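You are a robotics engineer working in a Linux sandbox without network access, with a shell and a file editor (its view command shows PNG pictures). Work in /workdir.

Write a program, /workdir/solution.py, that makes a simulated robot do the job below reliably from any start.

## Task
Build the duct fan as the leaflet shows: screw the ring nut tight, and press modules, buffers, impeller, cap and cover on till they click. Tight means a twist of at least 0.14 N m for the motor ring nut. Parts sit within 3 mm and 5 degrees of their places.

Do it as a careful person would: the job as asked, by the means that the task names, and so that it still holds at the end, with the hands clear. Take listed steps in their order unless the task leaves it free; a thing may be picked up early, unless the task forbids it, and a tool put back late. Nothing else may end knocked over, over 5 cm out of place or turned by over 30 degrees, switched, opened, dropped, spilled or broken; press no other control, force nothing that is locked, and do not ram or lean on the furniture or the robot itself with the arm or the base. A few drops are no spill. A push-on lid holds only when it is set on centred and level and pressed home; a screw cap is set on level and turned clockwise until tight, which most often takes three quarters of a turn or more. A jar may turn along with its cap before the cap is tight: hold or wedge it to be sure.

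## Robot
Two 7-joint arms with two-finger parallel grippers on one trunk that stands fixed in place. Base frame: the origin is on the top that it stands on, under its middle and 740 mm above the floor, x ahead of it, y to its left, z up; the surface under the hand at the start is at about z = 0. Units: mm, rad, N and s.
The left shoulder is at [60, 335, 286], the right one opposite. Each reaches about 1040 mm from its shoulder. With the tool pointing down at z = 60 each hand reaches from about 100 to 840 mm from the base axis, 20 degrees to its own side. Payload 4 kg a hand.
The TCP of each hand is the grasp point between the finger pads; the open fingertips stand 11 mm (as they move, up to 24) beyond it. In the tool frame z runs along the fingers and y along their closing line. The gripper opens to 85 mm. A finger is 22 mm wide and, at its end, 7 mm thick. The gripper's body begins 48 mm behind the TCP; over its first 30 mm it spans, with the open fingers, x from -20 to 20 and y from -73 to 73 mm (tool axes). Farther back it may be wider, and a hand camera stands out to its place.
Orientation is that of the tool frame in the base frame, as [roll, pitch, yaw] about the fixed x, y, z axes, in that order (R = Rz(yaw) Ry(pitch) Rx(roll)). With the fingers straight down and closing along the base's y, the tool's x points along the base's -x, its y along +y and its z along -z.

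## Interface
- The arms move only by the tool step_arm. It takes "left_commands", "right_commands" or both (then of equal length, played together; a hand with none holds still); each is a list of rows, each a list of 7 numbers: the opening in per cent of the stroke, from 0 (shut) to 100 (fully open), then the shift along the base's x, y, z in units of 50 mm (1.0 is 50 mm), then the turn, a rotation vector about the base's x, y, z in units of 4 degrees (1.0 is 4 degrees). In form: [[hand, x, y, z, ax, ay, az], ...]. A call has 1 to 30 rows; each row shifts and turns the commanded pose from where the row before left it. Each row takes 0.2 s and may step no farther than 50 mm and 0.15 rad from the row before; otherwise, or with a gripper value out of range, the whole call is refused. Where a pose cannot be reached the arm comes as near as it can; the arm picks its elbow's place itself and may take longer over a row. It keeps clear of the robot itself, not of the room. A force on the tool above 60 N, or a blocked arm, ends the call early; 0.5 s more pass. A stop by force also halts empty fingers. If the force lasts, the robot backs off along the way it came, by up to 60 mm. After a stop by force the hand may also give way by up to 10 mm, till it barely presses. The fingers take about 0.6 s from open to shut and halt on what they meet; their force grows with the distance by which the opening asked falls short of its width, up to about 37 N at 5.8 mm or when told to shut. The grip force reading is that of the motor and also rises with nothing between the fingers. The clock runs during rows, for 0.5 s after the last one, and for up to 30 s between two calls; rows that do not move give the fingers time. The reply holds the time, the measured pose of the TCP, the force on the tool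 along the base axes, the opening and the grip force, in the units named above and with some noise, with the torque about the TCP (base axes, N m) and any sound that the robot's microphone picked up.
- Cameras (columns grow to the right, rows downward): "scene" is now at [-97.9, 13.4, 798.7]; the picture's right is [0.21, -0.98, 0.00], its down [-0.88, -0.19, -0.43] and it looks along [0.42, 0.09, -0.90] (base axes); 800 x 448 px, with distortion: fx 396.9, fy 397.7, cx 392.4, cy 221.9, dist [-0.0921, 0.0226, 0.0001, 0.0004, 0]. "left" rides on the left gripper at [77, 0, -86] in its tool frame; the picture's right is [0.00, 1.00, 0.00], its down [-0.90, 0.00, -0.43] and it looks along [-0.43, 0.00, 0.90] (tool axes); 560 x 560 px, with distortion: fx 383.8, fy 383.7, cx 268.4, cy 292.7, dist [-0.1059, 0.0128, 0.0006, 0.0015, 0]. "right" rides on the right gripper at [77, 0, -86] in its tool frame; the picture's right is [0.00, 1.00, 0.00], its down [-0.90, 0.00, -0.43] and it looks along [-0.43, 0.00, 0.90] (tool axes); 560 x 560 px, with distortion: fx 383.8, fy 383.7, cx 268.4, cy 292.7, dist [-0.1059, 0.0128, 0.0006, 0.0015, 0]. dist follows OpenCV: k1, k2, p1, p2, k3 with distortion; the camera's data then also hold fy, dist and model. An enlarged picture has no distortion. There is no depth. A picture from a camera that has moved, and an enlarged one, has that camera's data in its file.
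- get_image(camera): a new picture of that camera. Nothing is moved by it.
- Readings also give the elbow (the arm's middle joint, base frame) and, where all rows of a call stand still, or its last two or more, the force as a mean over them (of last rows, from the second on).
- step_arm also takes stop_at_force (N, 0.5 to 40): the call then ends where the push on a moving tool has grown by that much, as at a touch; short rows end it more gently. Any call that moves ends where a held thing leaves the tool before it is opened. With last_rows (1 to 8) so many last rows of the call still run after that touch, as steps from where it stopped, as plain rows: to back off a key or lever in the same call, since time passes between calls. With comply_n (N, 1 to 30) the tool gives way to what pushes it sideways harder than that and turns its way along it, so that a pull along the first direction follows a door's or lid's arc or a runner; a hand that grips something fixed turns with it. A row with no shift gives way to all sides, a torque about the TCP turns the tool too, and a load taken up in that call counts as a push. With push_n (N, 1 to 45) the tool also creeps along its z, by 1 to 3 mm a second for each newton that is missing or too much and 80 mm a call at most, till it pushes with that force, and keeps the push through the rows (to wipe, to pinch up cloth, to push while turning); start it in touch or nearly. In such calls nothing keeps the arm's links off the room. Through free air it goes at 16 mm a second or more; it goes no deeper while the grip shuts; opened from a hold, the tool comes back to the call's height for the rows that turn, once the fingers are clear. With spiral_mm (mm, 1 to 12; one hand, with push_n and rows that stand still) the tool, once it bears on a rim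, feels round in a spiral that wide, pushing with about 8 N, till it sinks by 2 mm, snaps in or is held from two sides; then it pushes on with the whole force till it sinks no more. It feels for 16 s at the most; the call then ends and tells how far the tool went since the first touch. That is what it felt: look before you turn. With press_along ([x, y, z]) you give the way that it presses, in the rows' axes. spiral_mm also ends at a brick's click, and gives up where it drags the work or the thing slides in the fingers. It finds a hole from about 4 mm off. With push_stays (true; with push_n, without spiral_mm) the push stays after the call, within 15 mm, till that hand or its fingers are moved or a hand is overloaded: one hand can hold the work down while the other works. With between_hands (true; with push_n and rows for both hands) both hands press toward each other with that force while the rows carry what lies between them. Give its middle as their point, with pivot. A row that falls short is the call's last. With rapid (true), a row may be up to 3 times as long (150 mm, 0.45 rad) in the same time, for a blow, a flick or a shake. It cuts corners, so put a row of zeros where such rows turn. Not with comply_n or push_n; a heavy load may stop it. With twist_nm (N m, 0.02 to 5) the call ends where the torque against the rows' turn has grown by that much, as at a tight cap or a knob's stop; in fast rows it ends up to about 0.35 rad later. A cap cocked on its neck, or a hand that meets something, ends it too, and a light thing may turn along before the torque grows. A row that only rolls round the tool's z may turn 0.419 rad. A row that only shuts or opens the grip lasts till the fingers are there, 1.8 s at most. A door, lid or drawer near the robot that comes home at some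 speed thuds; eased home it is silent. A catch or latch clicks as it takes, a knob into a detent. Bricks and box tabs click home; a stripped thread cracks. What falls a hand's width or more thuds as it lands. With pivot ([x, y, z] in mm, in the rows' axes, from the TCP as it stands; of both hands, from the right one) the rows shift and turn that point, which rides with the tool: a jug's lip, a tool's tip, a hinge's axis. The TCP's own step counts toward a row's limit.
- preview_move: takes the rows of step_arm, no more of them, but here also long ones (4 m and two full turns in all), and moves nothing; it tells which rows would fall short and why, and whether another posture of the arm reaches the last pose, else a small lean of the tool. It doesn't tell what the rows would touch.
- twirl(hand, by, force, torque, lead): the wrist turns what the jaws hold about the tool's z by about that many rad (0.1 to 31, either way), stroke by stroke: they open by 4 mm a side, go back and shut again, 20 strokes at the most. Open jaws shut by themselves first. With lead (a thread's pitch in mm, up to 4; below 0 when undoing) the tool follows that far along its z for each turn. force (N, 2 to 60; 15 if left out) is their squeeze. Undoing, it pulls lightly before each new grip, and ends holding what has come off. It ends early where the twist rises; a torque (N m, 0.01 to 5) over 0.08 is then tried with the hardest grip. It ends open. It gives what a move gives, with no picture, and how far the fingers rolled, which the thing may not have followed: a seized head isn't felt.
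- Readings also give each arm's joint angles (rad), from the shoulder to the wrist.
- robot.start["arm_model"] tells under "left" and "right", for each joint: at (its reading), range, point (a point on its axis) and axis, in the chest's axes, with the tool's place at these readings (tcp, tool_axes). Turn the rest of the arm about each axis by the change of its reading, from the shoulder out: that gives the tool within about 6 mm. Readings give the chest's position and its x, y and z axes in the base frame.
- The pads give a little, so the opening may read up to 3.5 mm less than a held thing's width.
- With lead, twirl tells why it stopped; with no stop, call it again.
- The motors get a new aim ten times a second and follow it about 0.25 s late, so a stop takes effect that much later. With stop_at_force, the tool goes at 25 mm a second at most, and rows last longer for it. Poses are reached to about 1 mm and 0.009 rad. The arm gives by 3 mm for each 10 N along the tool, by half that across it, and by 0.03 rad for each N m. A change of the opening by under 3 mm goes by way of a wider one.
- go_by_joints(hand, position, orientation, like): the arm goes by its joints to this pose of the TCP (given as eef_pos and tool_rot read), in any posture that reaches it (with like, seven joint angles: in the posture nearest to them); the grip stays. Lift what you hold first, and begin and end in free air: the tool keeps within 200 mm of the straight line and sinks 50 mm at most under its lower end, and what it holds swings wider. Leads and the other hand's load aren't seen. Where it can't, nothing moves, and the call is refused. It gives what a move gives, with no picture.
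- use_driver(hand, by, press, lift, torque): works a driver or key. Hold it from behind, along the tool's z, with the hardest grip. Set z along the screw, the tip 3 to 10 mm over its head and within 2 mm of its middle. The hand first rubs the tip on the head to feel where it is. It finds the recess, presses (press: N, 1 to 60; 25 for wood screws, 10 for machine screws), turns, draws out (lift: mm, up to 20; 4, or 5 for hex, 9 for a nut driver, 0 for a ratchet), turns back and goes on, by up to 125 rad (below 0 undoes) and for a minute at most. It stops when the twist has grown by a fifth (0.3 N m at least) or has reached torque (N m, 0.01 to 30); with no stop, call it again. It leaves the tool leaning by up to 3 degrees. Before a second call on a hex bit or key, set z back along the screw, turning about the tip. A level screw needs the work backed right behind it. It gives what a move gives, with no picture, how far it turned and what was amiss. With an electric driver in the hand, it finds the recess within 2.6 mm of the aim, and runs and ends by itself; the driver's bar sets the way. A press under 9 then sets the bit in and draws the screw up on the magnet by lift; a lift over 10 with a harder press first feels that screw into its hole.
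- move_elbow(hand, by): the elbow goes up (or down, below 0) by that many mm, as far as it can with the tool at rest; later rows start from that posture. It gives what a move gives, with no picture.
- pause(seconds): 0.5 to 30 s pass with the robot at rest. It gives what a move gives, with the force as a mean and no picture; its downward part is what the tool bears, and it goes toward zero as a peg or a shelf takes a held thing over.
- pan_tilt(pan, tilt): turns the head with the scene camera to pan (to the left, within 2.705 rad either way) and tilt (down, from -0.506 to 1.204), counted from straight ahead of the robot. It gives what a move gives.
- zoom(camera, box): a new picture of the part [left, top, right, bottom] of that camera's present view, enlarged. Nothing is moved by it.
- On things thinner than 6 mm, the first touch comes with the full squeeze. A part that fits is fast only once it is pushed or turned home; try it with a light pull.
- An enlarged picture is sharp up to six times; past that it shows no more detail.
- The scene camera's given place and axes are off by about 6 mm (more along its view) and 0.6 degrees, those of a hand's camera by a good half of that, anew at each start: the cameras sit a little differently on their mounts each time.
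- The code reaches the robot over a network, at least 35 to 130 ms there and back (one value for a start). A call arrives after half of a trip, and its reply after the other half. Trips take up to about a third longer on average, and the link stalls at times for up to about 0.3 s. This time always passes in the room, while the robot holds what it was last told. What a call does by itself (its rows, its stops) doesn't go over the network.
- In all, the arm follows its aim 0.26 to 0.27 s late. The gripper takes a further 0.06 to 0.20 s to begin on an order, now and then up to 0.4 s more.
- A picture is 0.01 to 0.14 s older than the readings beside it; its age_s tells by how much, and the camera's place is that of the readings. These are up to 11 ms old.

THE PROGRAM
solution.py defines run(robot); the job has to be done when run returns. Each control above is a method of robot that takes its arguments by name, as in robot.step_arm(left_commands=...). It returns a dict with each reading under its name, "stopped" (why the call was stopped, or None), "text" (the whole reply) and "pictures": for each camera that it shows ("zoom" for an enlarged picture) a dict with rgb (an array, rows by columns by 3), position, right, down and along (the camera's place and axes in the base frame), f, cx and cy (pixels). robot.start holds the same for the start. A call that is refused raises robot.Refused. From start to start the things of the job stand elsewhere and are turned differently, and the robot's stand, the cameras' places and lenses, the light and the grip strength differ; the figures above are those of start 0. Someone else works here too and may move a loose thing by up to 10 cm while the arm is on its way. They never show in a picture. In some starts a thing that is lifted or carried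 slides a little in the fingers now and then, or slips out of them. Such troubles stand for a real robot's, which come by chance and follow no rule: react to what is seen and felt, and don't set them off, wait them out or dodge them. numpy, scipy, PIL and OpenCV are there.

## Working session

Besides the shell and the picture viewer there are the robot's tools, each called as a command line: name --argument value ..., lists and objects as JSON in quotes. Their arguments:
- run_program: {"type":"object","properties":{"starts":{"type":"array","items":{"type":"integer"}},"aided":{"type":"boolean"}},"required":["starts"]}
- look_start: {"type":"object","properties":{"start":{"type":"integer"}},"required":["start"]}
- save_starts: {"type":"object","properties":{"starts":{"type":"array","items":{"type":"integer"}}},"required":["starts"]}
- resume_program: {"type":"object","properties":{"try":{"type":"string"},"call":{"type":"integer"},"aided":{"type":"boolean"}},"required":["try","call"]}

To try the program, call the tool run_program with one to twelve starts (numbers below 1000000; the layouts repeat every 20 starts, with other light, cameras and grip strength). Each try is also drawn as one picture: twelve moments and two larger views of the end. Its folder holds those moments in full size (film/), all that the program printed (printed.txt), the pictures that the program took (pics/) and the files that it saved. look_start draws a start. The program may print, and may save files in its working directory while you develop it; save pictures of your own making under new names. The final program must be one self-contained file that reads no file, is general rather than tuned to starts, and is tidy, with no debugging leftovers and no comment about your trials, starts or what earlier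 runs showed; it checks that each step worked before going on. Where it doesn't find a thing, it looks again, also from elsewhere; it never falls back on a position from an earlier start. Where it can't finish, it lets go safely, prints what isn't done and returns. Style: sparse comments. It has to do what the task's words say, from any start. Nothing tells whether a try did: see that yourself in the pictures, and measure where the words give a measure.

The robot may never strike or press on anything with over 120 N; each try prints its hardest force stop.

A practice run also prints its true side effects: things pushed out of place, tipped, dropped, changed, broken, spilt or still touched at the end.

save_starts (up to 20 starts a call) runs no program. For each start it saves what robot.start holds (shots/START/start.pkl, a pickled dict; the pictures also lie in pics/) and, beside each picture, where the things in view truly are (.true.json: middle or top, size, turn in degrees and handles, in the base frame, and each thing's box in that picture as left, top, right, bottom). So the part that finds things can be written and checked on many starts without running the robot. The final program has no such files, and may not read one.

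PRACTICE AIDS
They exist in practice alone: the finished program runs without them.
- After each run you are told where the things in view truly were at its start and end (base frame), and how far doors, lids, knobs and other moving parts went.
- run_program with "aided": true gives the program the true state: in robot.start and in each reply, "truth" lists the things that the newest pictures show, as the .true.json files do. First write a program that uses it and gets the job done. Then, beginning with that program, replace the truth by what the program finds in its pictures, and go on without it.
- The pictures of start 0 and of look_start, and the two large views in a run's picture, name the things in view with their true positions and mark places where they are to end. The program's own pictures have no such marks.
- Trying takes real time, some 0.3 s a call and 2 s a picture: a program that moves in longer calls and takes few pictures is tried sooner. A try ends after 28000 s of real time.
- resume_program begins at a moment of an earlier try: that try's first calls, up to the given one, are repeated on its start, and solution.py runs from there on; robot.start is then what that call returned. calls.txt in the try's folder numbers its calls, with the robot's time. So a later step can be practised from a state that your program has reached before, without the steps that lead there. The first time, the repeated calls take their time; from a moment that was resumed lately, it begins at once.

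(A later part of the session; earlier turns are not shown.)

```bash
cd /workdir; wc -l src/*; cat src/a_geom.py src/b_models.py
```

```text
  238 src/a_geom.py
  130 src/b_models.py
  334 src/c_vision.py
  279 src/d_arm.py
  232 src/e_world.py
  139 src/f_plan.py
  243 src/g_job.py
 1595 total
"""Builds the duct fan. Every part is found by eye, measured in the fingers and fitted by feel.

Lengths are in mm, angles in rad, poses are 4 x 4 matrices in the base frame.
"""
from dataclasses import dataclass
from functools import lru_cache
from itertools import combinations, islice, product

import cv2
import numpy as np
from scipy.optimize import least_squares
from scipy.spatial.transform import Rotation

X, Y, Z = np.eye(3)
DEG = np.pi / 180


class Trouble(Exception):
    """A step did not work out."""


class Blocked(Trouble):
    """The arm cannot go where it is asked to, and has not moved there."""


# ---------------------------------------------------------------- geometry

def frame(position=(0, 0, 0), turn=(0, 0, 0)):
    """Poses from positions and rotation vectors."""
    position, turn = np.broadcast_arrays(np.asarray(position, float), np.asarray(turn, float))
    pose = np.zeros(position.shape[:-1] + (4, 4))
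    pose[..., :3, :3] = Rotation.from_rotvec(np.array(turn).reshape(-1, 3)).as_matrix().reshape(turn.shape + (3,))
    pose[..., :3, 3] = position
    pose[..., 3, 3] = 1
    return pose


def about(axis, angles):
    return frame(turn=np.multiply.outer(angles, axis))


def spins(count, period=2 * np.pi):
    return about(Z, np.arange(count) * period / count)


def from_axes(position, axes):
    return frame(position, Rotation.from_matrix(np.array(axes, float).T).as_rotvec())


def products(*poses):
    """Every product of one pose from each of the sets."""
    result = np.eye(4)[None]
    for factor in poses:
        result = (result[:, None] @ np.reshape(factor, (1, -1, 4, 4))).reshape(-1, 4, 4)
    return result


inv = np.linalg.inv


def place(pose):
    return pose[..., :3, 3]


def carry(pose, points):
    return np.atleast_2d(points) @ np.swapaxes(pose[..., :3, :3], -1, -2) + place(pose)[..., None, :]


def raised(pose, by):
    return frame(np.multiply.outer(by, Z)) @ pose


def rotation_of(pose):
    return Rotation.from_matrix(pose[..., :3, :3]).as_rotvec()


def length(v):
    return np.linalg.norm(v, axis=-1)


def unit(v):
    return v / (length(v)[..., None] + 1e-12)


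def dot(a, b):
    return np.sum(a * b, -1)


def angle_between(a, b):
    return np.arccos(np.clip(dot(unit(a), unit(b)), -1, 1))


def angle_about(axis, a, b):
    return np.arctan2(dot(axis, np.cross(a, b)), dot(a, b) - dot(a, axis) * dot(b, axis))


def pointing(position, way):
    """The pose at a position whose z axis is turned the shortest way to point along `way`."""
    return frame(position, unit(np.cross(Z, way) + 1e-9 * X) * angle_between(Z, way))


def lean(pose):
    """How far the z axis of a pose is off the vertical, pointing up."""
    return angle_between(pose[..., :3, 2], Z)


def outline(size, count):
    """Points, tangents and outward normals round a circle (a radius) or a rectangle (two half sides)."""
    if np.isscalar(size):
        a = np.arange(count) * 2 * np.pi / count
        normal = np.c_[np.cos(a), np.sin(a), 0 * a]
        points = normal * size
    else:
        normal = np.repeat([X, Y, -X, -Y], count // 4, axis=0)
        along = np.tile(np.linspace(-0.85, 0.85, count // 4), 4)
        points = (normal + np.cross(Z, normal) * along[:, None]) * [*size, 0]
    return points, np.cross(Z, normal), normal


def outside(size, x, y):
    return np.hypot(x, y) - size if np.isscalar(size) else np.maximum(abs(x) - size[0], abs(y) - size[1])


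@dataclass
class Solid:
    """An upright cylinder or box, perhaps hollow. It `shows` all its edges, only a bright top, or nothing."""
    size: object
    low: float
    high: float
    hole: object = None
    at: tuple = (0, 0)
    shows: str = 'all'
    opaque: bool = True

    def distance(self, points):
        x, y, z = points[..., 0] - self.at[0], points[..., 1] - self.at[1], points[..., 2]
        side = outside(self.size, x, y)
        if self.hole is not None:
            side = np.maximum(side, -outside(self.hole, x, y))
        end = np.maximum(self.low - z, z - self.high)
        return np.hypot(np.maximum(side, 0), np.maximum(end, 0)) + np.minimum(np.maximum(side, end), 0)

    def corners(self):
        if np.isscalar(self.size):
            ring = outline(self.size, 16)[0]
        else:
            ring = np.array([(x, y, 0) for x in (-1, 0, 1) for y in (-1, 0, 1) if x or y]) * [*self.size, 0]
        return np.vstack([ring + [*self.at, z] for z in (self.low, self.high)])

    def edges(self, eyes, step):
        """Yields points on the edges, their tangents, and the way to the darker side where that is known."""
        if self.shows == 'nothing':
            return
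        top = self.shows == 'top'
        for size, sign in (self.size, 1), (self.hole, -1):
            if size is not None:
                points, tangents, normals = outline(size, 4 * max(4, round(1.6 * np.mean(size) / step)))
                for z in [self.high] if top else [self.low, self.high]:
                    yield points + [*self.at, z], tangents, normals * sign * top
        if not top:
            if np.isscalar(self.size):
                way = eyes[:, :2] - self.at
                spread = np.arccos(np.minimum(1, self.size / length(way)))
                a = np.arctan2(way[:, 1], way[:, 0]) + np.outer([-1, 1], spread)
                feet = self.size * np.stack([np.cos(a), np.sin(a), 0 * a], -1)[:, :, None]
            else:
                feet = np.array([(x, y, 0) for x in (-1, 1) for y in (-1, 1)]) * [*self.size, 0]
            for foot in feet:
                yield foot + [*self.at, 0] + np.outer(np.arange(self.low + step / 2, self.high, step), Z), Z, 0 * Z


def polar(radius, angle, z):
    return np.stack(np.broadcast_arrays(radius * np.cos(angle), radius * np.sin(angle), z), -1)


@dataclass
class Line:
    """An edge drawn through some points. Seen from above, it is `darker` to its left (1) or its right (-1)."""
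    points: np.ndarray
    darker: int = 0

    def edges(self, eyes, step):
        for start, end in zip(self.points, self.points[1:]):
            count = max(1, round(length(end - start) / step))
            tangent = unit(end - start)
            yield np.linspace(start, end, 2 * count + 1)[1::2], tangent, self.darker * np.cross(Z, tangent)


class Shape:
    def __init__(self, *solids, lines=(), step=None):
        self.solids, self.lines = solids, tuple(lines)
        self.corners = np.vstack([solid.corners() for solid in solids])
        self.middle = (self.corners.min(0) + self.corners.max(0)) / 2
        self.radius = length(self.corners - self.middle).max()
        self.step = step or self.radius / 12

    def distance(self, points):
        return np.min([solid.distance(points) for solid in self.solids], axis=0)

    def edges(self, eyes):
        """The edges as seen from each of the eyes, and an evenly spaced choice of their points in sight."""
        pieces = [np.broadcast_arrays(*piece, eyes[:, None])[:3]
                  for source in self.solids + self.lines for piece in source.edges(eyes, self.step)]
        points, tangents, darker = (np.concatenate(column, 1) for column in zip(*pieces))
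        steps = np.geomspace(1, self.radius, 9)[:, None]
        rays = points[:, :, None] + unit(eyes[:, None] - points)[:, :, None] * steps
        clear = np.min([solid.distance(rays) for solid in self.solids if solid.opaque], axis=(0, 3)) > -0.08
        broadside = length(np.cross(tangents, unit(eyes[:, None] - points)))
        return points, tangents, darker, clear & (np.arange(points.shape[1]) * 0.618 % 1 < 1.3 * broadside)


def turned_over(shape):
    return frame(shape.middle, np.pi * Y) @ frame(-shape.middle)


def clearance(things, points, cap=40.0):
    """Distance of each point from the nearest of the (shape, pose) things, up to a cap."""
    flat = points.reshape(-1, 3)
    result = np.full(len(flat), cap)
    for shape, pose in things:
        near = length(flat - carry(pose, shape.middle)[0]) < shape.radius + cap
        if near.any():
            result[near] = np.minimum(result[near], shape.distance(carry(inv(pose), flat[near])))
    return result.reshape(points.shape[:-1])


def gap(shape, poses, things):
    """How near the shape, at each of the poses, comes to the things."""
    room = clearance(things, carry(poses, shape.corners)).min(1)
    marks = np.vstack([carry(pose, other.corners) for other, pose in things])
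    marks = marks[length(marks - place(poses).mean(0)) < 130 + length(np.ptp(place(poses), axis=0)) / 2]
    return np.minimum(room, clearance([(shape, np.eye(4))], carry(inv(poses), marks)).min(1, initial=np.inf))


def hidden(things, points, eye):
    """Whether one of the things is at each point or between it and the eye."""
    rays = points[:, None] + unit(eye - points)[:, None] * np.r_[0:12:2, 12:120:4][:, None]
    return clearance(things, rays, 1.0).min(1) < 0.4


# ---------------------------------------------------------------- the things

@dataclass
class Grip:
    """Pads `width` apart, centred on `centre`, with the fingertips `depth` beyond it."""
    width: float
    centre: tuple
    depth: float
    turns: np.ndarray


@dataclass(eq=False)
class Kind:
    """A part, with its origin under the middle of its foot.

    It meets its seat when its foot is at the height `entry`. It looks the same in so many
    `folds` of a turn (0: it is round), and if `keyed` it only fits in those.
    """
    name: str
    colour: str
    shape: Shape
    grip: Grip
    seats: list
    entry: float
    folds: int = 0
    keyed: bool = False
    spare_grips: tuple = ()
    may_lie: bool = False
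    reversible: bool = False
    clicks: bool = True


ROUND, ACROSS, ENDS = spins(24), spins(2), spins(2) @ about(Z, np.pi / 2)
BOARD_TOP, PLATE_TOP = 9, 68
PEGS = [(x, y) for x in (-66, 66) for y in (-66, 66)]


def module(name, colour, half, seat, screws=()):
    slots = [side * (half - 3.5 - 2.5 * k) for side in (-1, 1) for k in range(3) if not screws]
    vents = [Line(np.array([(x + 0.53 * edge, y, 22) for y in (-6, 6)]), edge) for x in slots for edge in (-1, 1)]
    heads = [Solid(3.2, 22, 22.8, at=(x, 0)) for x in screws] or [Solid(5.05, 22, 22.7, shows='top')]
    shape = Shape(Solid((half - 0.23, 8.75), 0, 22), *heads, lines=vents)
    spare = Grip(18, (0, 0, 11), 4, ACROSS), Grip(2 * half, (0, 0, 11), 4, ENDS)
    return Kind(name, colour, shape, Grip(18, (0, 0, 15), 5, ACROSS), [seat], 74.2, 2, True, spare, True)


def blade(angle):
    sweep = np.linspace(-1, 1, 6)
    return Line(np.vstack([polar(25, angle - 0.29, 3), polar(44, angle + 0.35 * sweep, 7.4 + 5.25 * sweep),
                           polar(25, angle + 0.29, 11.8)]))


MOTOR = Kind('motor', 'steel',
             Shape(Solid(22, 0, 12.4), Solid(22, 12.4, 28.2), Solid(22, 28.2, 41.5), Solid(20.5, 41.5, 42.4, shows='top'),
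                   Solid(5.85, 42.4, 47.2), Solid(2.95, 47.2, 78.5)),
             Grip(6, (0, 0, 62), 11, ROUND), [frame((0, 0, 33))], 64,
             spare_grips=(Grip(44, (0, 0, 26), 8, ROUND),), may_lie=True, clicks=False)
NUT = Kind('ring nut', 'dark', Shape(Solid(27.13, 0, 12, hole=24), Solid(26.3, 10.1, 13.2, hole=7.83)),
           Grip(54.5, (0, 0, 8.5), 4, ROUND), [frame((0, 0, 65))], 80, clicks=False)
TERMINAL = module('terminal block', 'orange', 20, frame((67, 0, PLATE_TOP), Z * np.pi / 2), screws=(-13, 0, 13))
HUMIDITY = module('humidity module', 'blue', 16, frame((0, -67, PLATE_TOP)))
TIMER = module('timer module', 'green', 24, frame((0, 67, PLATE_TOP)))
BUFFER = Kind('rubber buffer', 'black', Shape(Solid(8.92, 0, 15.8, hole=3.73)),
              Grip(18, (0, 0, 12), 5, ROUND), [frame((*peg, PLATE_TOP)) for peg in PEGS], 79,
              may_lie=True, reversible=True)
IMPELLER = Kind('impeller', 'teal',
                Shape(Solid(19.85, 0, 24, shows='top'), Solid(3.25, 24, 24.1),
                      Solid(44, 0, 13, hole=19, shows='nothing', opaque=False),
                      lines=map(blade, np.arange(7) * 2 * np.pi / 7)),
                Grip(39.5, (0, 0, 19.5), 4.5, ROUND), [frame((0, 0, 80))], 112, 7)
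CAP = Kind('shaft cap', 'red', Shape(Solid(12, 0, 9.75), Solid(9, 9.75, 14, shows='top')),
           Grip(24, (0, 0, 8), 4, ROUND), [frame((0, 0, 104))], 112, may_lie=True)
RING = Kind('air guide ring', 'dark', Shape(Solid(50.46, 0, 37, hole=47.1)),
            Grip(3.5, (0, 48.8, 33), 5, ROUND), [frame((0, 0, PLATE_TOP))], 72.5, reversible=True, clicks=False)
COVER = Kind('cover', 'white',
             Shape(Solid((86, 86), 0, 56.5), Solid(21.9, 56.5, 70, shows='top'),
                   lines=[Line(polar(61.9, np.linspace(0.1, 0.68, 5) + k * np.pi / 4, 56.5), 1) for k in range(8)], step=6),
             Grip(44, (0, 0, 65), 5, ROUND), [frame((0, 0, PLATE_TOP))], 73.3, 4, True)
ORDER = MOTOR, NUT, TERMINAL, HUMIDITY, TIMER, BUFFER, IMPELLER, CAP, RING, COVER

HOUSING = Shape(Solid((86, 86), 0, PLATE_TOP, hole=46.85, shows='nothing'),
                Solid((82.4, 82.4), PLATE_TOP, 73.3, (80.3, 80.3), shows='top'),
                Solid(52.97, PLATE_TOP, 72.5, 50.85, shows='top'),
                Solid(25.46, 0, 63.9, 22.13, shows='top'),
                Solid((11.77, 22.64), PLATE_TOP, 74.2, (9.33, 20.27), (67, 0), 'top'),
                Solid((18.54, 11.77), PLATE_TOP, 74.2, (16.29, 9.33), (0, -67), 'top'),
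                Solid((26.53, 11.77), PLATE_TOP, 74.2, (24.28, 9.33), (0, 67), 'top'),
                *(Solid(3.15, PLATE_TOP, 78.7, at=peg, shows='top') for peg in PEGS), step=5)
CRADLE = Shape(*(Solid((26, 26), 0, PLATE_TOP, at=(x, y)) for x in (-73, 73) for y in (-73, 73)))
BOARD = Solid((180, 450), -50, BOARD_TOP, at=(50, 0))
BENCH = Shape(BOARD, Solid((1500, 1500), -100, 0))
WALLS = Shape(Solid((1000, 1500), 0, 1500, hole=(900, 670), at=(-430, 0)))
LEAFLET = Shape(Solid((110, 250), 0, 270, at=(355, 0)))
POLE = Shape(Solid((40, 20), 0, 400, at=(-22, 0)), Solid((95, 40), 400, 900, at=(-95, 0)))
POLE_FOOT = Shape(Solid(47, 0, 70), Solid((80, 24), 75, 130))

# Logarithmic red and blue against green, and the range of brightness against that of the board.
COLOURS = {'board': (-0.115, 0.15, -3, 3), 'wood': (0.175, -0.28, -3, 3), 'steel': (0, 0, -0.7, 3),
           'dark': (0, 0, -3, 0.2), 'black': (0, 0, -3, -0.6), 'white': (0, 0, 0.35, 3),
           'blue': (-0.3, 0.38, -3, 3), 'green': (-0.46, -0.36, -3, 3), 'red': (1.08, 0.06, -3, 3),
           'teal': (-0.62, 0.05, -3, 3), 'orange': (0.6, -0.65, -3, 3)}


def tip(width):
    """How far the fingertips stand beyond the TCP at an opening."""
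    return 11 + (np.sqrt(57.1 ** 2 - (width / 2 - 4.9) ** 2) - 43) * 13 / 13.9


@lru_cache(None)
def fingers(width):
    end = tip(width)
    blocks = [(11, 0, 7.5, 37.5, 0), (11, 7.5, 15, 37.5, 7), (19.5, 0, 33, 57, 36)]
    return Shape(Solid((20, 73), -100, -48),
                 *(Solid((half, (far - near) / 2), end - back, end - front, at=(0, side * (width + near + far) / 2))
                   for half, near, far, back, front in blocks for side in (-1, 1)))


WRIST = Shape(Solid(38, -170, -100), Solid(42, -260, -215), Solid((18, 14), -121, -83, at=(82, 0)),
              Solid((19, 46), -168, -142, at=(54, 0)), Solid((14, 15), -125, -82, at=(-43, 0)))


@lru_cache(None)
def hand(width):
    return Shape(*fingers(width).solids, *WRIST.solids)


DOWN = about(Y, np.pi)
CLUTTER = 100  # no loose part stands higher
```

```bash
cd /workdir; cat src/c_vision.py
```

```text
# ---------------------------------------------------------------- pictures

def camera_pose(picture):
    return from_axes(picture['position'], [picture[axis] for axis in ('right', 'down', 'along')])


def ball(centre, radius):
    return centre + radius * np.vstack([outline(1.0, 8)[0], Z * 0.7, -Z * 0.7])


def sample(image, pixels):
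    return cv2.remap(image, pixels.astype(np.float32), None, cv2.INTER_LINEAR, borderMode=cv2.BORDER_REPLICATE)


class View:
    """A picture without distortion. The things in `screens` may hide what is looked at."""

    def __init__(self, rgb, pose, f, centre):
        self.rgb, self.pose, self.f, self.centre = rgb, pose, f, np.array(centre, float)
        self.log = np.log(rgb.astype(np.float32) + 14)
        self.screens = []
        self.blurred = {}

    def smooth(self, sigma):
        sigma = round(1.25 ** round(np.log(sigma) / np.log(1.25)), 2)
        if sigma not in self.blurred:
            self.blurred[sigma] = cv2.GaussianBlur(self.log, (0, 0), sigma)
        return self.blurred[sigma]

    @property
    def eye(self):
        return place(self.pose)

    def project(self, points):
        seen = (points - self.eye) @ self.pose[:3, :3]
        return self.centre + self.f * seen[..., :2] / seen[..., 2:]

    def ray(self, pixels):
        flat = (pixels - self.centre) / self.f
        return unit(flat @ self.pose[:3, :2].T + self.pose[:3, 2])

    def at_height(self, pixels, z):
        ray = self.ray(pixels)
        return self.eye + ray * ((z - self.eye[2]) / ray[..., 2])[..., None]

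    def scale(self, point):
        """Pixels per mm at a point."""
        return self.f / dot(point - self.eye, self.pose[:3, 2])

    def holds(self, pixels):
        return ((pixels > 3) & (pixels < np.array(self.rgb.shape[1::-1]) - 4)).all(-1)

    def behind(self, things, points):
        """Which of the points are seen within the outline of one of the things."""
        mask = np.zeros(self.rgb.shape[:2], np.uint8)
        for shape, pose in things:
            for solid in shape.solids:
                corners = carry(pose, solid.corners())
                if self.scale(corners).min() > 0:
                    cv2.fillConvexPoly(mask, cv2.convexHull(self.project(corners).clip(-9999, 9999).astype(np.int32)), 1)
        return sample(mask, self.project(points)) > 0

    def edges(self, shape, poses):
        """For each pose: edge points, their pixels, the normals there, the side that is darker, and what is in sight."""
        points, tangents, darker, shown = shape.edges(carry(inv(poses), self.eye[None])[:, 0])
        pixels = self.project(carry(poses, points))
        normals = unit(self.project(carry(poses, points + 0.1 * tangents)) - pixels)[..., ::-1] * [1, -1]
        polarity = np.sign(dot(self.project(carry(poses, points + 0.1 * darker)) - pixels, normals))
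        return points, pixels, normals, polarity, shown

    def match(self, shape, poses, reach, grain=None):
        """How well the edges of each pose show in the picture when shifted by up to `reach` mm.

        Gives the scores by shift, and the shifts in pixels.
        """
        grain = grain or shape.radius / 22
        pitch = max(1.0, grain * self.scale(carry(poses[0], shape.middle)[0]))
        _, pixels, normals, polarity, shown = self.edges(shape, poses)
        shown &= self.holds(pixels)
        span = int(np.ceil(reach * self.scale(carry(poses[0], shape.middle)[0]) / pitch))
        low = pixels.min((0, 1)) - (span + 2) * pitch
        cells = np.round((pixels - low) / pitch).astype(int)
        grid = low + pitch * np.stack(np.meshgrid(*map(np.arange, cells.max((0, 1)) + span + 3)), -1)
        image = sample(self.smooth(max(0.6, 0.55 * pitch)), grid)
        down, right = np.gradient(image, axis=(0, 1))
        responses = []
        for a in np.arange(12) * np.pi / 12:
            across, along = right * np.cos(a) + down * np.sin(a), down * np.cos(a) - right * np.sin(a)
            strength = np.maximum(length(across) - 1.5 * length(along), 0) * self.holds(grid)
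            strength = (0.5 * strength / (strength + 0.04) + 0.6 * strength / (strength + 0.25)).astype(np.float32)
            responses.append([strength, strength * (across.sum(2) < 0), strength * (across.sum(2) > 0)])
        responses = np.array([[cv2.GaussianBlur(r, (0, 0), 0.8) for r in trio] for trio in responses])
        windows = np.lib.stride_tricks.sliding_window_view(responses, (2 * span + 1,) * 2, axis=(2, 3))
        turn = np.round(np.arctan2(normals[..., 1], normals[..., 0]) * 12 / np.pi).astype(int) % 24
        sides = (polarity * np.where(turn < 12, 1, -1)).astype(int)
        scores = [(windows[t[s] % 12, side[s], c[s, 1] - span, c[s, 0] - span].sum(0) - 0.1 * s.sum()) / len(s)
                  for t, side, c, s in zip(turn, sides, cells, shown)]
        shifts = np.stack(np.meshgrid(*[np.arange(-span, span + 1) * pitch] * 2), -1)
        return np.reshape(scores, (len(poses), -1)), shifts.reshape(-1, 2)

    def nearest_edges(self, pixels, normals, polarity, reach, sigma):
        """How far along each normal the picture has an edge, and how clear it is."""
        t = np.arange(-int(2 * reach / sigma) - 3, int(2 * reach / sigma) + 4) * sigma / 2
        lines = pixels[:, None] + t[:, None] * normals[:, None]
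        aside = normals[:, None, ::-1] * [1, -1] * 2 * sigma
        profile = sum(sample(self.smooth(sigma), lines + k * aside) for k in (-1, 0, 1)) / 3
        slope, t = profile[:, 4:] - profile[:, :-4], t[2:-2]
        strength = length(slope) * (polarity[:, None] * slope.sum(2) <= 0)
        before, middle, after = strength[:, :-2], strength[:, 1:-1], strength[:, 2:]
        peaks = middle * ((middle >= before) & (middle > after))
        best = np.arange(len(pixels)), np.argmax(peaks / (peaks + 0.25) * np.exp(-(t[1:-1] / reach) ** 2), axis=1)
        vertex = (before - after)[best] / (2 * (before - 2 * middle + after)[best] - 1e-9)
        return t[1:-1][best[1]] + np.clip(vertex, -1, 1) * sigma / 2, peaks[best] ** 2 / (peaks[best] ** 2 + 0.07 ** 2)


@dataclass
class Fit:
    pose: np.ndarray
    support: float
    evidence: float


FREE = np.array([20, 20, 20, 0.5, 0.5, 0.5])
UPRIGHT = np.array([20, 20, 20, 0.002, 0.002, 0.5])
LEVEL = np.array([5, 5, 5, 0.01, 0.01, 0.01])


def fit(shape, pose, views, reaches, slack=FREE, axes=np.eye(4)):
    """Moves the pose until the shape's edges lie on those in the views, sought within each reach in turn.

    `slack` is how far the pose is expected to shift and turn, along and about the given axes.
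    Several views may each be off by a little.
    """
    stiffness = np.r_[slack, np.full(2 * len(views), 0.25 if len(views) > 1 else 0.001)] ** -2.0
    moved = np.zeros(len(stiffness))
    free = [None] * len(views)
    for turn, reach in enumerate(reaches):
        middle = carry(pose, shape.middle)[0]
        normal_matrix, pull, agreement = np.diag(stiffness), -moved * stiffness, []
        for index, view in enumerate(views):
            points, pixels, normals, polarity, shown = (a[0] for a in view.edges(shape, pose[None]))
            points = carry(pose, points)
            if turn in (0, len(reaches) // 2):
                free[index] = ~hidden(view.screens, points, view.eye)
            use = shown & free[index] & view.holds(pixels)
            if use.sum() < 8:
                continue
            points, pixels, normals, scale = points[use], pixels[use], normals[use], view.scale(middle)
            own = slice(6 + 2 * index, 8 + 2 * index)
            sigma = max(0.8, 0.12 * scale, reach * scale / 10)
            offset, clear = view.nearest_edges(pixels + moved[own] * scale, normals, polarity[use],
                                               max(2.0, reach * scale), sigma)
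            weight = clear / (1 + (offset / max(0.8, 0.45 * reach * scale)) ** 2) ** 2
            shifts = np.stack([dot(view.project(points + 0.01 * a) - pixels, normals) for a in np.eye(3)], -1)
            shifts /= 0.01 * scale
            rates = np.zeros((len(points), len(moved)))
            rates[:, :6] = np.c_[shifts @ axes[:3, :3], np.cross(points - middle, shifts) @ axes[:3, :3]]
            rates[:, own] = normals
            trust = weight / (0.5 + 0.5 * reach) ** 2
            normal_matrix += rates.T @ (rates * trust[:, None])
            pull += rates.T @ (trust * offset / scale)
            agreement.append(weight)
            view.dbg = pixels + moved[own] * scale, weight, moved[own] * scale  # DEV
        step = np.linalg.solve(normal_matrix, pull)
        moved += step
        pose = frame(middle + axes[:3, :3] @ step[:3], axes[:3, :3] @ step[3:6]) @ frame(-middle) @ pose
    agreement = np.concatenate([np.zeros(4), *agreement])
    return Fit(pose, agreement.mean(), (agreement - 0.3).sum())


def crossing(views, pixels, guess):
    """The point nearest to the rays through one pixel of each view; the guess gives what they leave open."""
    across = [np.eye(3) - np.outer(ray, ray) for ray in map(View.ray, views, pixels)]
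    pull = sum(a @ (view.eye - guess) for a, view in zip(across, views))
    return guess + np.linalg.solve(sum(across) + 1e-3 * np.eye(3), pull)


def search(shape, poses, views, reach, tries, slack=FREE, grain=None, axes=np.eye(4)):
    """Fits the shape from the most promising of the poses, each sought within `reach` mm; best fit first."""
    middles = carry(poses, shape.middle)[:, 0]
    scores, seen = 0, []
    for view in views:
        by_shift, shifts = view.match(shape, poses, reach, grain)
        scores = scores + by_shift.max(1)
        seen.append(view.project(middles) + shifts[by_shift.argmax(1)])
    size = grain or shape.radius / 22
    fits = []
    for index in np.argsort(-scores)[:tries]:
        pixels = [pixel[index] for pixel in seen]
        found = crossing(views, pixels, middles[index])
        reaches = np.geomspace(3.5 * size, 0.8, 9)
        fits.append(fit(shape, frame(found - middles[index]) @ poses[index], views, reaches, slack, axes))
    return sorted(fits, key=lambda f: -f.evidence)


def sight_housing(view, housing):
    """The housing as it appears in one view, sought widely."""
    nearer = frame(np.outer(np.arange(-21, 22, 3.5), unit(view.eye - carry(housing, HOUSING.middle)[0])))
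    starts = products(nearer, housing, about(Z, np.array([-0.8, 0, 0.8]) * DEG))
    found = search(HOUSING, starts, [view], 26, 3, LEVEL * 2, 0.7)[0]
    return fit(HOUSING, found.pose, [view], [1.2, 1, 0.8, 0.6, 0.6], LEVEL)


def calibrate(sightings, housing):
    """From (view, apparent pose) pairs of the housing: the correction to the camera's mount, and the true pose."""
    marks = np.vstack([outline(80.0, 8)[0], 0 * Z]) + 72 * Z

    def unknowns(x):
        return frame(x[:3], x[3:6] / 1000), housing @ frame(x[6:9], Z * x[9] / 1000)

    def misfit(x):
        correction, pose = unknowns(x)
        errors = [view.project(carry(view.pose @ inv(view.pose @ correction) @ pose, marks))
                  - view.project(carry(apparent, marks)) for view, apparent in sightings]
        return np.r_[np.ravel(errors), x[:6] / 15, x[8] / 1.5]

    return unknowns(least_squares(misfit, np.zeros(10), loss='soft_l1').x)


def postures(kind):
    """The ways a part may lie, in groups: upright, propped up, on a side, upside down."""
    yaws = spins(round(36 / kind.folds), 2 * np.pi / kind.folds) if kind.folds else np.eye(4)[None]
    if kind is COVER:
        return [yaws, products(yaws, about(X, np.pi))]
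    groups = [yaws, products(frame(turn=outline(15 * DEG, 8)[0]), yaws)]
    if kind.keyed:
        groups += [products(yaws, about(axis, np.pi / 2)) for axis in (X, -X, Y, -Y)]
    elif kind.may_lie:
        groups += [products(spins(12, np.pi), about(axis, np.pi / 2)) for axis in ([Y] if kind.reversible else [Y, -Y])]
    return groups if kind.reversible else groups + [products(yaws, about(X, np.pi))]


def resting(shape, poses, spot):
    """The poses, moved so that the shape's middle is over the spot and its lowest point level with it."""
    middles = carry(poses, shape.middle)[..., 0, :]
    lowest = carry(poses, shape.corners)[..., 2].min(-1)
    return frame(spot - middles * [1, 1, 0] - np.multiply.outer(lowest, Z)) @ poses


def recognise(kind, spot, views, reach, convincing):
    """The best fit of a part that lies near the spot, for each group of postures; the likeliest first."""
    upright, *others = (resting(kind.shape, group, spot) for group in postures(kind))
    fits = search(kind.shape, upright, views, reach, 3, UPRIGHT)[:1]
    if fits[0].support < convincing:
        fits += [search(kind.shape, group, views, reach, 3)[0] for group in others]
    recognise.dbg = list(fits)  # DEV
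    return sorted(fits, key=lambda f: -f.evidence - (10 + 0.1 * abs(f.evidence)) * (f is fits[0]))


def floor_at(bench, points):
    """The height of the board or the table under the points."""
    return BOARD_TOP * (BOARD.distance(carry(inv(bench), points) * [1, 1, 0]) < 0)


def level_with(view, housing):
    """The housing's pose, moved along the line of sight to its proper height."""
    plate = view.at_height(view.project(carry(housing, Z * PLATE_TOP)[0]), PLATE_TOP)
    return frame(plate * [1, 1, 0], rotation_of(housing) * Z)


def find_housing(view):
    """Looks for the housing all over a picture of the table."""
    fits = [search(HOUSING, products(frame((x, y, 0)), about(Z, np.array([-3, 0, 3]) * DEG)), [view], 60, 1, LEVEL, 2)[0]
            for x in (220, 320, 420) for y in range(-300, 301, 100)]
    return level_with(view, max(fits, key=lambda f: f.evidence).pose)


class Survey:
    """The table from above, pieced together from views in which the `screens` are left out."""
    PITCH = 2.0

    def __init__(self, views, bench):
        self.views, self.bench = views, bench
        x, y = np.arange(-60, place(bench)[0] + 330, self.PITCH), place(bench)[1] + np.arange(-650, 650, self.PITCH)
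        self.grid = np.stack(np.meshgrid(x, y, [12.0]), -1)[:, :, 0]
        on_board = floor_at(bench, self.grid)[..., None] > 0
        plain = np.where(on_board, [*COLOURS['board'][:2], 0], [*COLOURS['wood'][:2], 0.16])
        self.colour, self.source = plain.copy(), np.full(plain.shape[:2], -1)
        margin = np.zeros(plain.shape[:2])
        for index, view in enumerate(views):
            pixels = view.project(self.grid)
            inside = np.minimum(pixels, view.rgb.shape[1::-1] - pixels).min(-1) - 3
            inside *= (view.scale(self.grid) > 0) & ~view.behind(view.screens, self.grid)
            if (inside > 0).any():
                colour = sample(view.smooth(1.0), pixels) @ np.array([(1, -1, 0), (0, -1, 1), (1 / 3,) * 3]).T
                colour -= np.median((colour - plain)[inside > 0], axis=0)
                better = inside > margin
                self.colour[better], self.source[better], margin[better] = colour[better], index, inside[better]
        shaded = self.colour[..., 2] < -0.3
        off_board = BOARD.distance(carry(inv(bench), self.grid)) > 4
        misfits = {name: length(self.colour[..., :2] - tint[:2]) for name, tint in COLOURS.items()}
        misfits['board'] += 0.2 * shaded + off_board
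        self.nearest = np.min(list(misfits.values()), axis=0)

    def strike_out(self, shape, pose):
        for index, view in enumerate(self.views):
            covered = cv2.dilate(view.behind([(shape, pose)], self.grid).astype(np.uint8), np.ones((7, 7)))
            self.source[(covered > 0) & (self.source == index)] = -1

    def patches(self, kind):
        """Yields where the part's colour is densest: the density, the spot on the floor, and the view."""
        *tint, darkest, brightest = COLOURS[kind.colour]
        shade = self.colour[..., 2]
        mask = (length(self.colour[..., :2] - tint) <= self.nearest) & (darkest < shade) & (shade < brightest)
        mask = cv2.morphologyEx((mask & (self.source >= 0)).astype(np.float32), cv2.MORPH_OPEN, np.ones((2, 2)))
        size = kind.shape.radius / self.PITCH
        disc = cv2.getStructuringElement(cv2.MORPH_ELLIPSE, (2 * round(0.9 * size) + 1,) * 2)
        density = cv2.GaussianBlur(cv2.filter2D(mask, -1, disc / disc.sum()), (0, 0), size / 4)
        while density.max() > 0.07:
            cell = np.unravel_index(density.argmax(), density.shape)
            distance = length(self.grid - self.grid[cell])
            view = self.views[self.source.flat[np.argmin(np.where(self.source >= 0, distance, np.inf))]]
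            spot = view.at_height(view.project(self.grid[cell]), 5 + kind.shape.middle[2])
            yield density[cell], np.r_[spot[:2], floor_at(self.bench, spot[None])], view
            density[distance < 1.3 * kind.shape.radius] = 0

    def find(self, kind, unless=()):
        """The pose of the likeliest part of this kind, if any, leaving out the spots given."""
        best, best_score = None, 0.42
        patches = (patch for patch in self.patches(kind) if all(length(patch[1] - spot) > 25 for spot in unless))
        for density, spot, view in islice(patches, 6):
            found = recognise(kind, spot, [view], 4 + 0.45 * kind.shape.radius, 0.45)[0]
            score = found.support + 0.4 * min(density, 0.5)
            if score > best_score:
                middle = carry(found.pose, kind.shape.middle)[0]
                height = middle[2] - carry(found.pose, kind.shape.corners)[:, 2].min()
                under = view.at_height(view.project(middle), spot[2] + height) - height * Z
                best, best_score = resting(kind.shape, found.pose, under), score
            if score > 0.68:
                break
        self.dbg = best_score  # DEV
        return best
```

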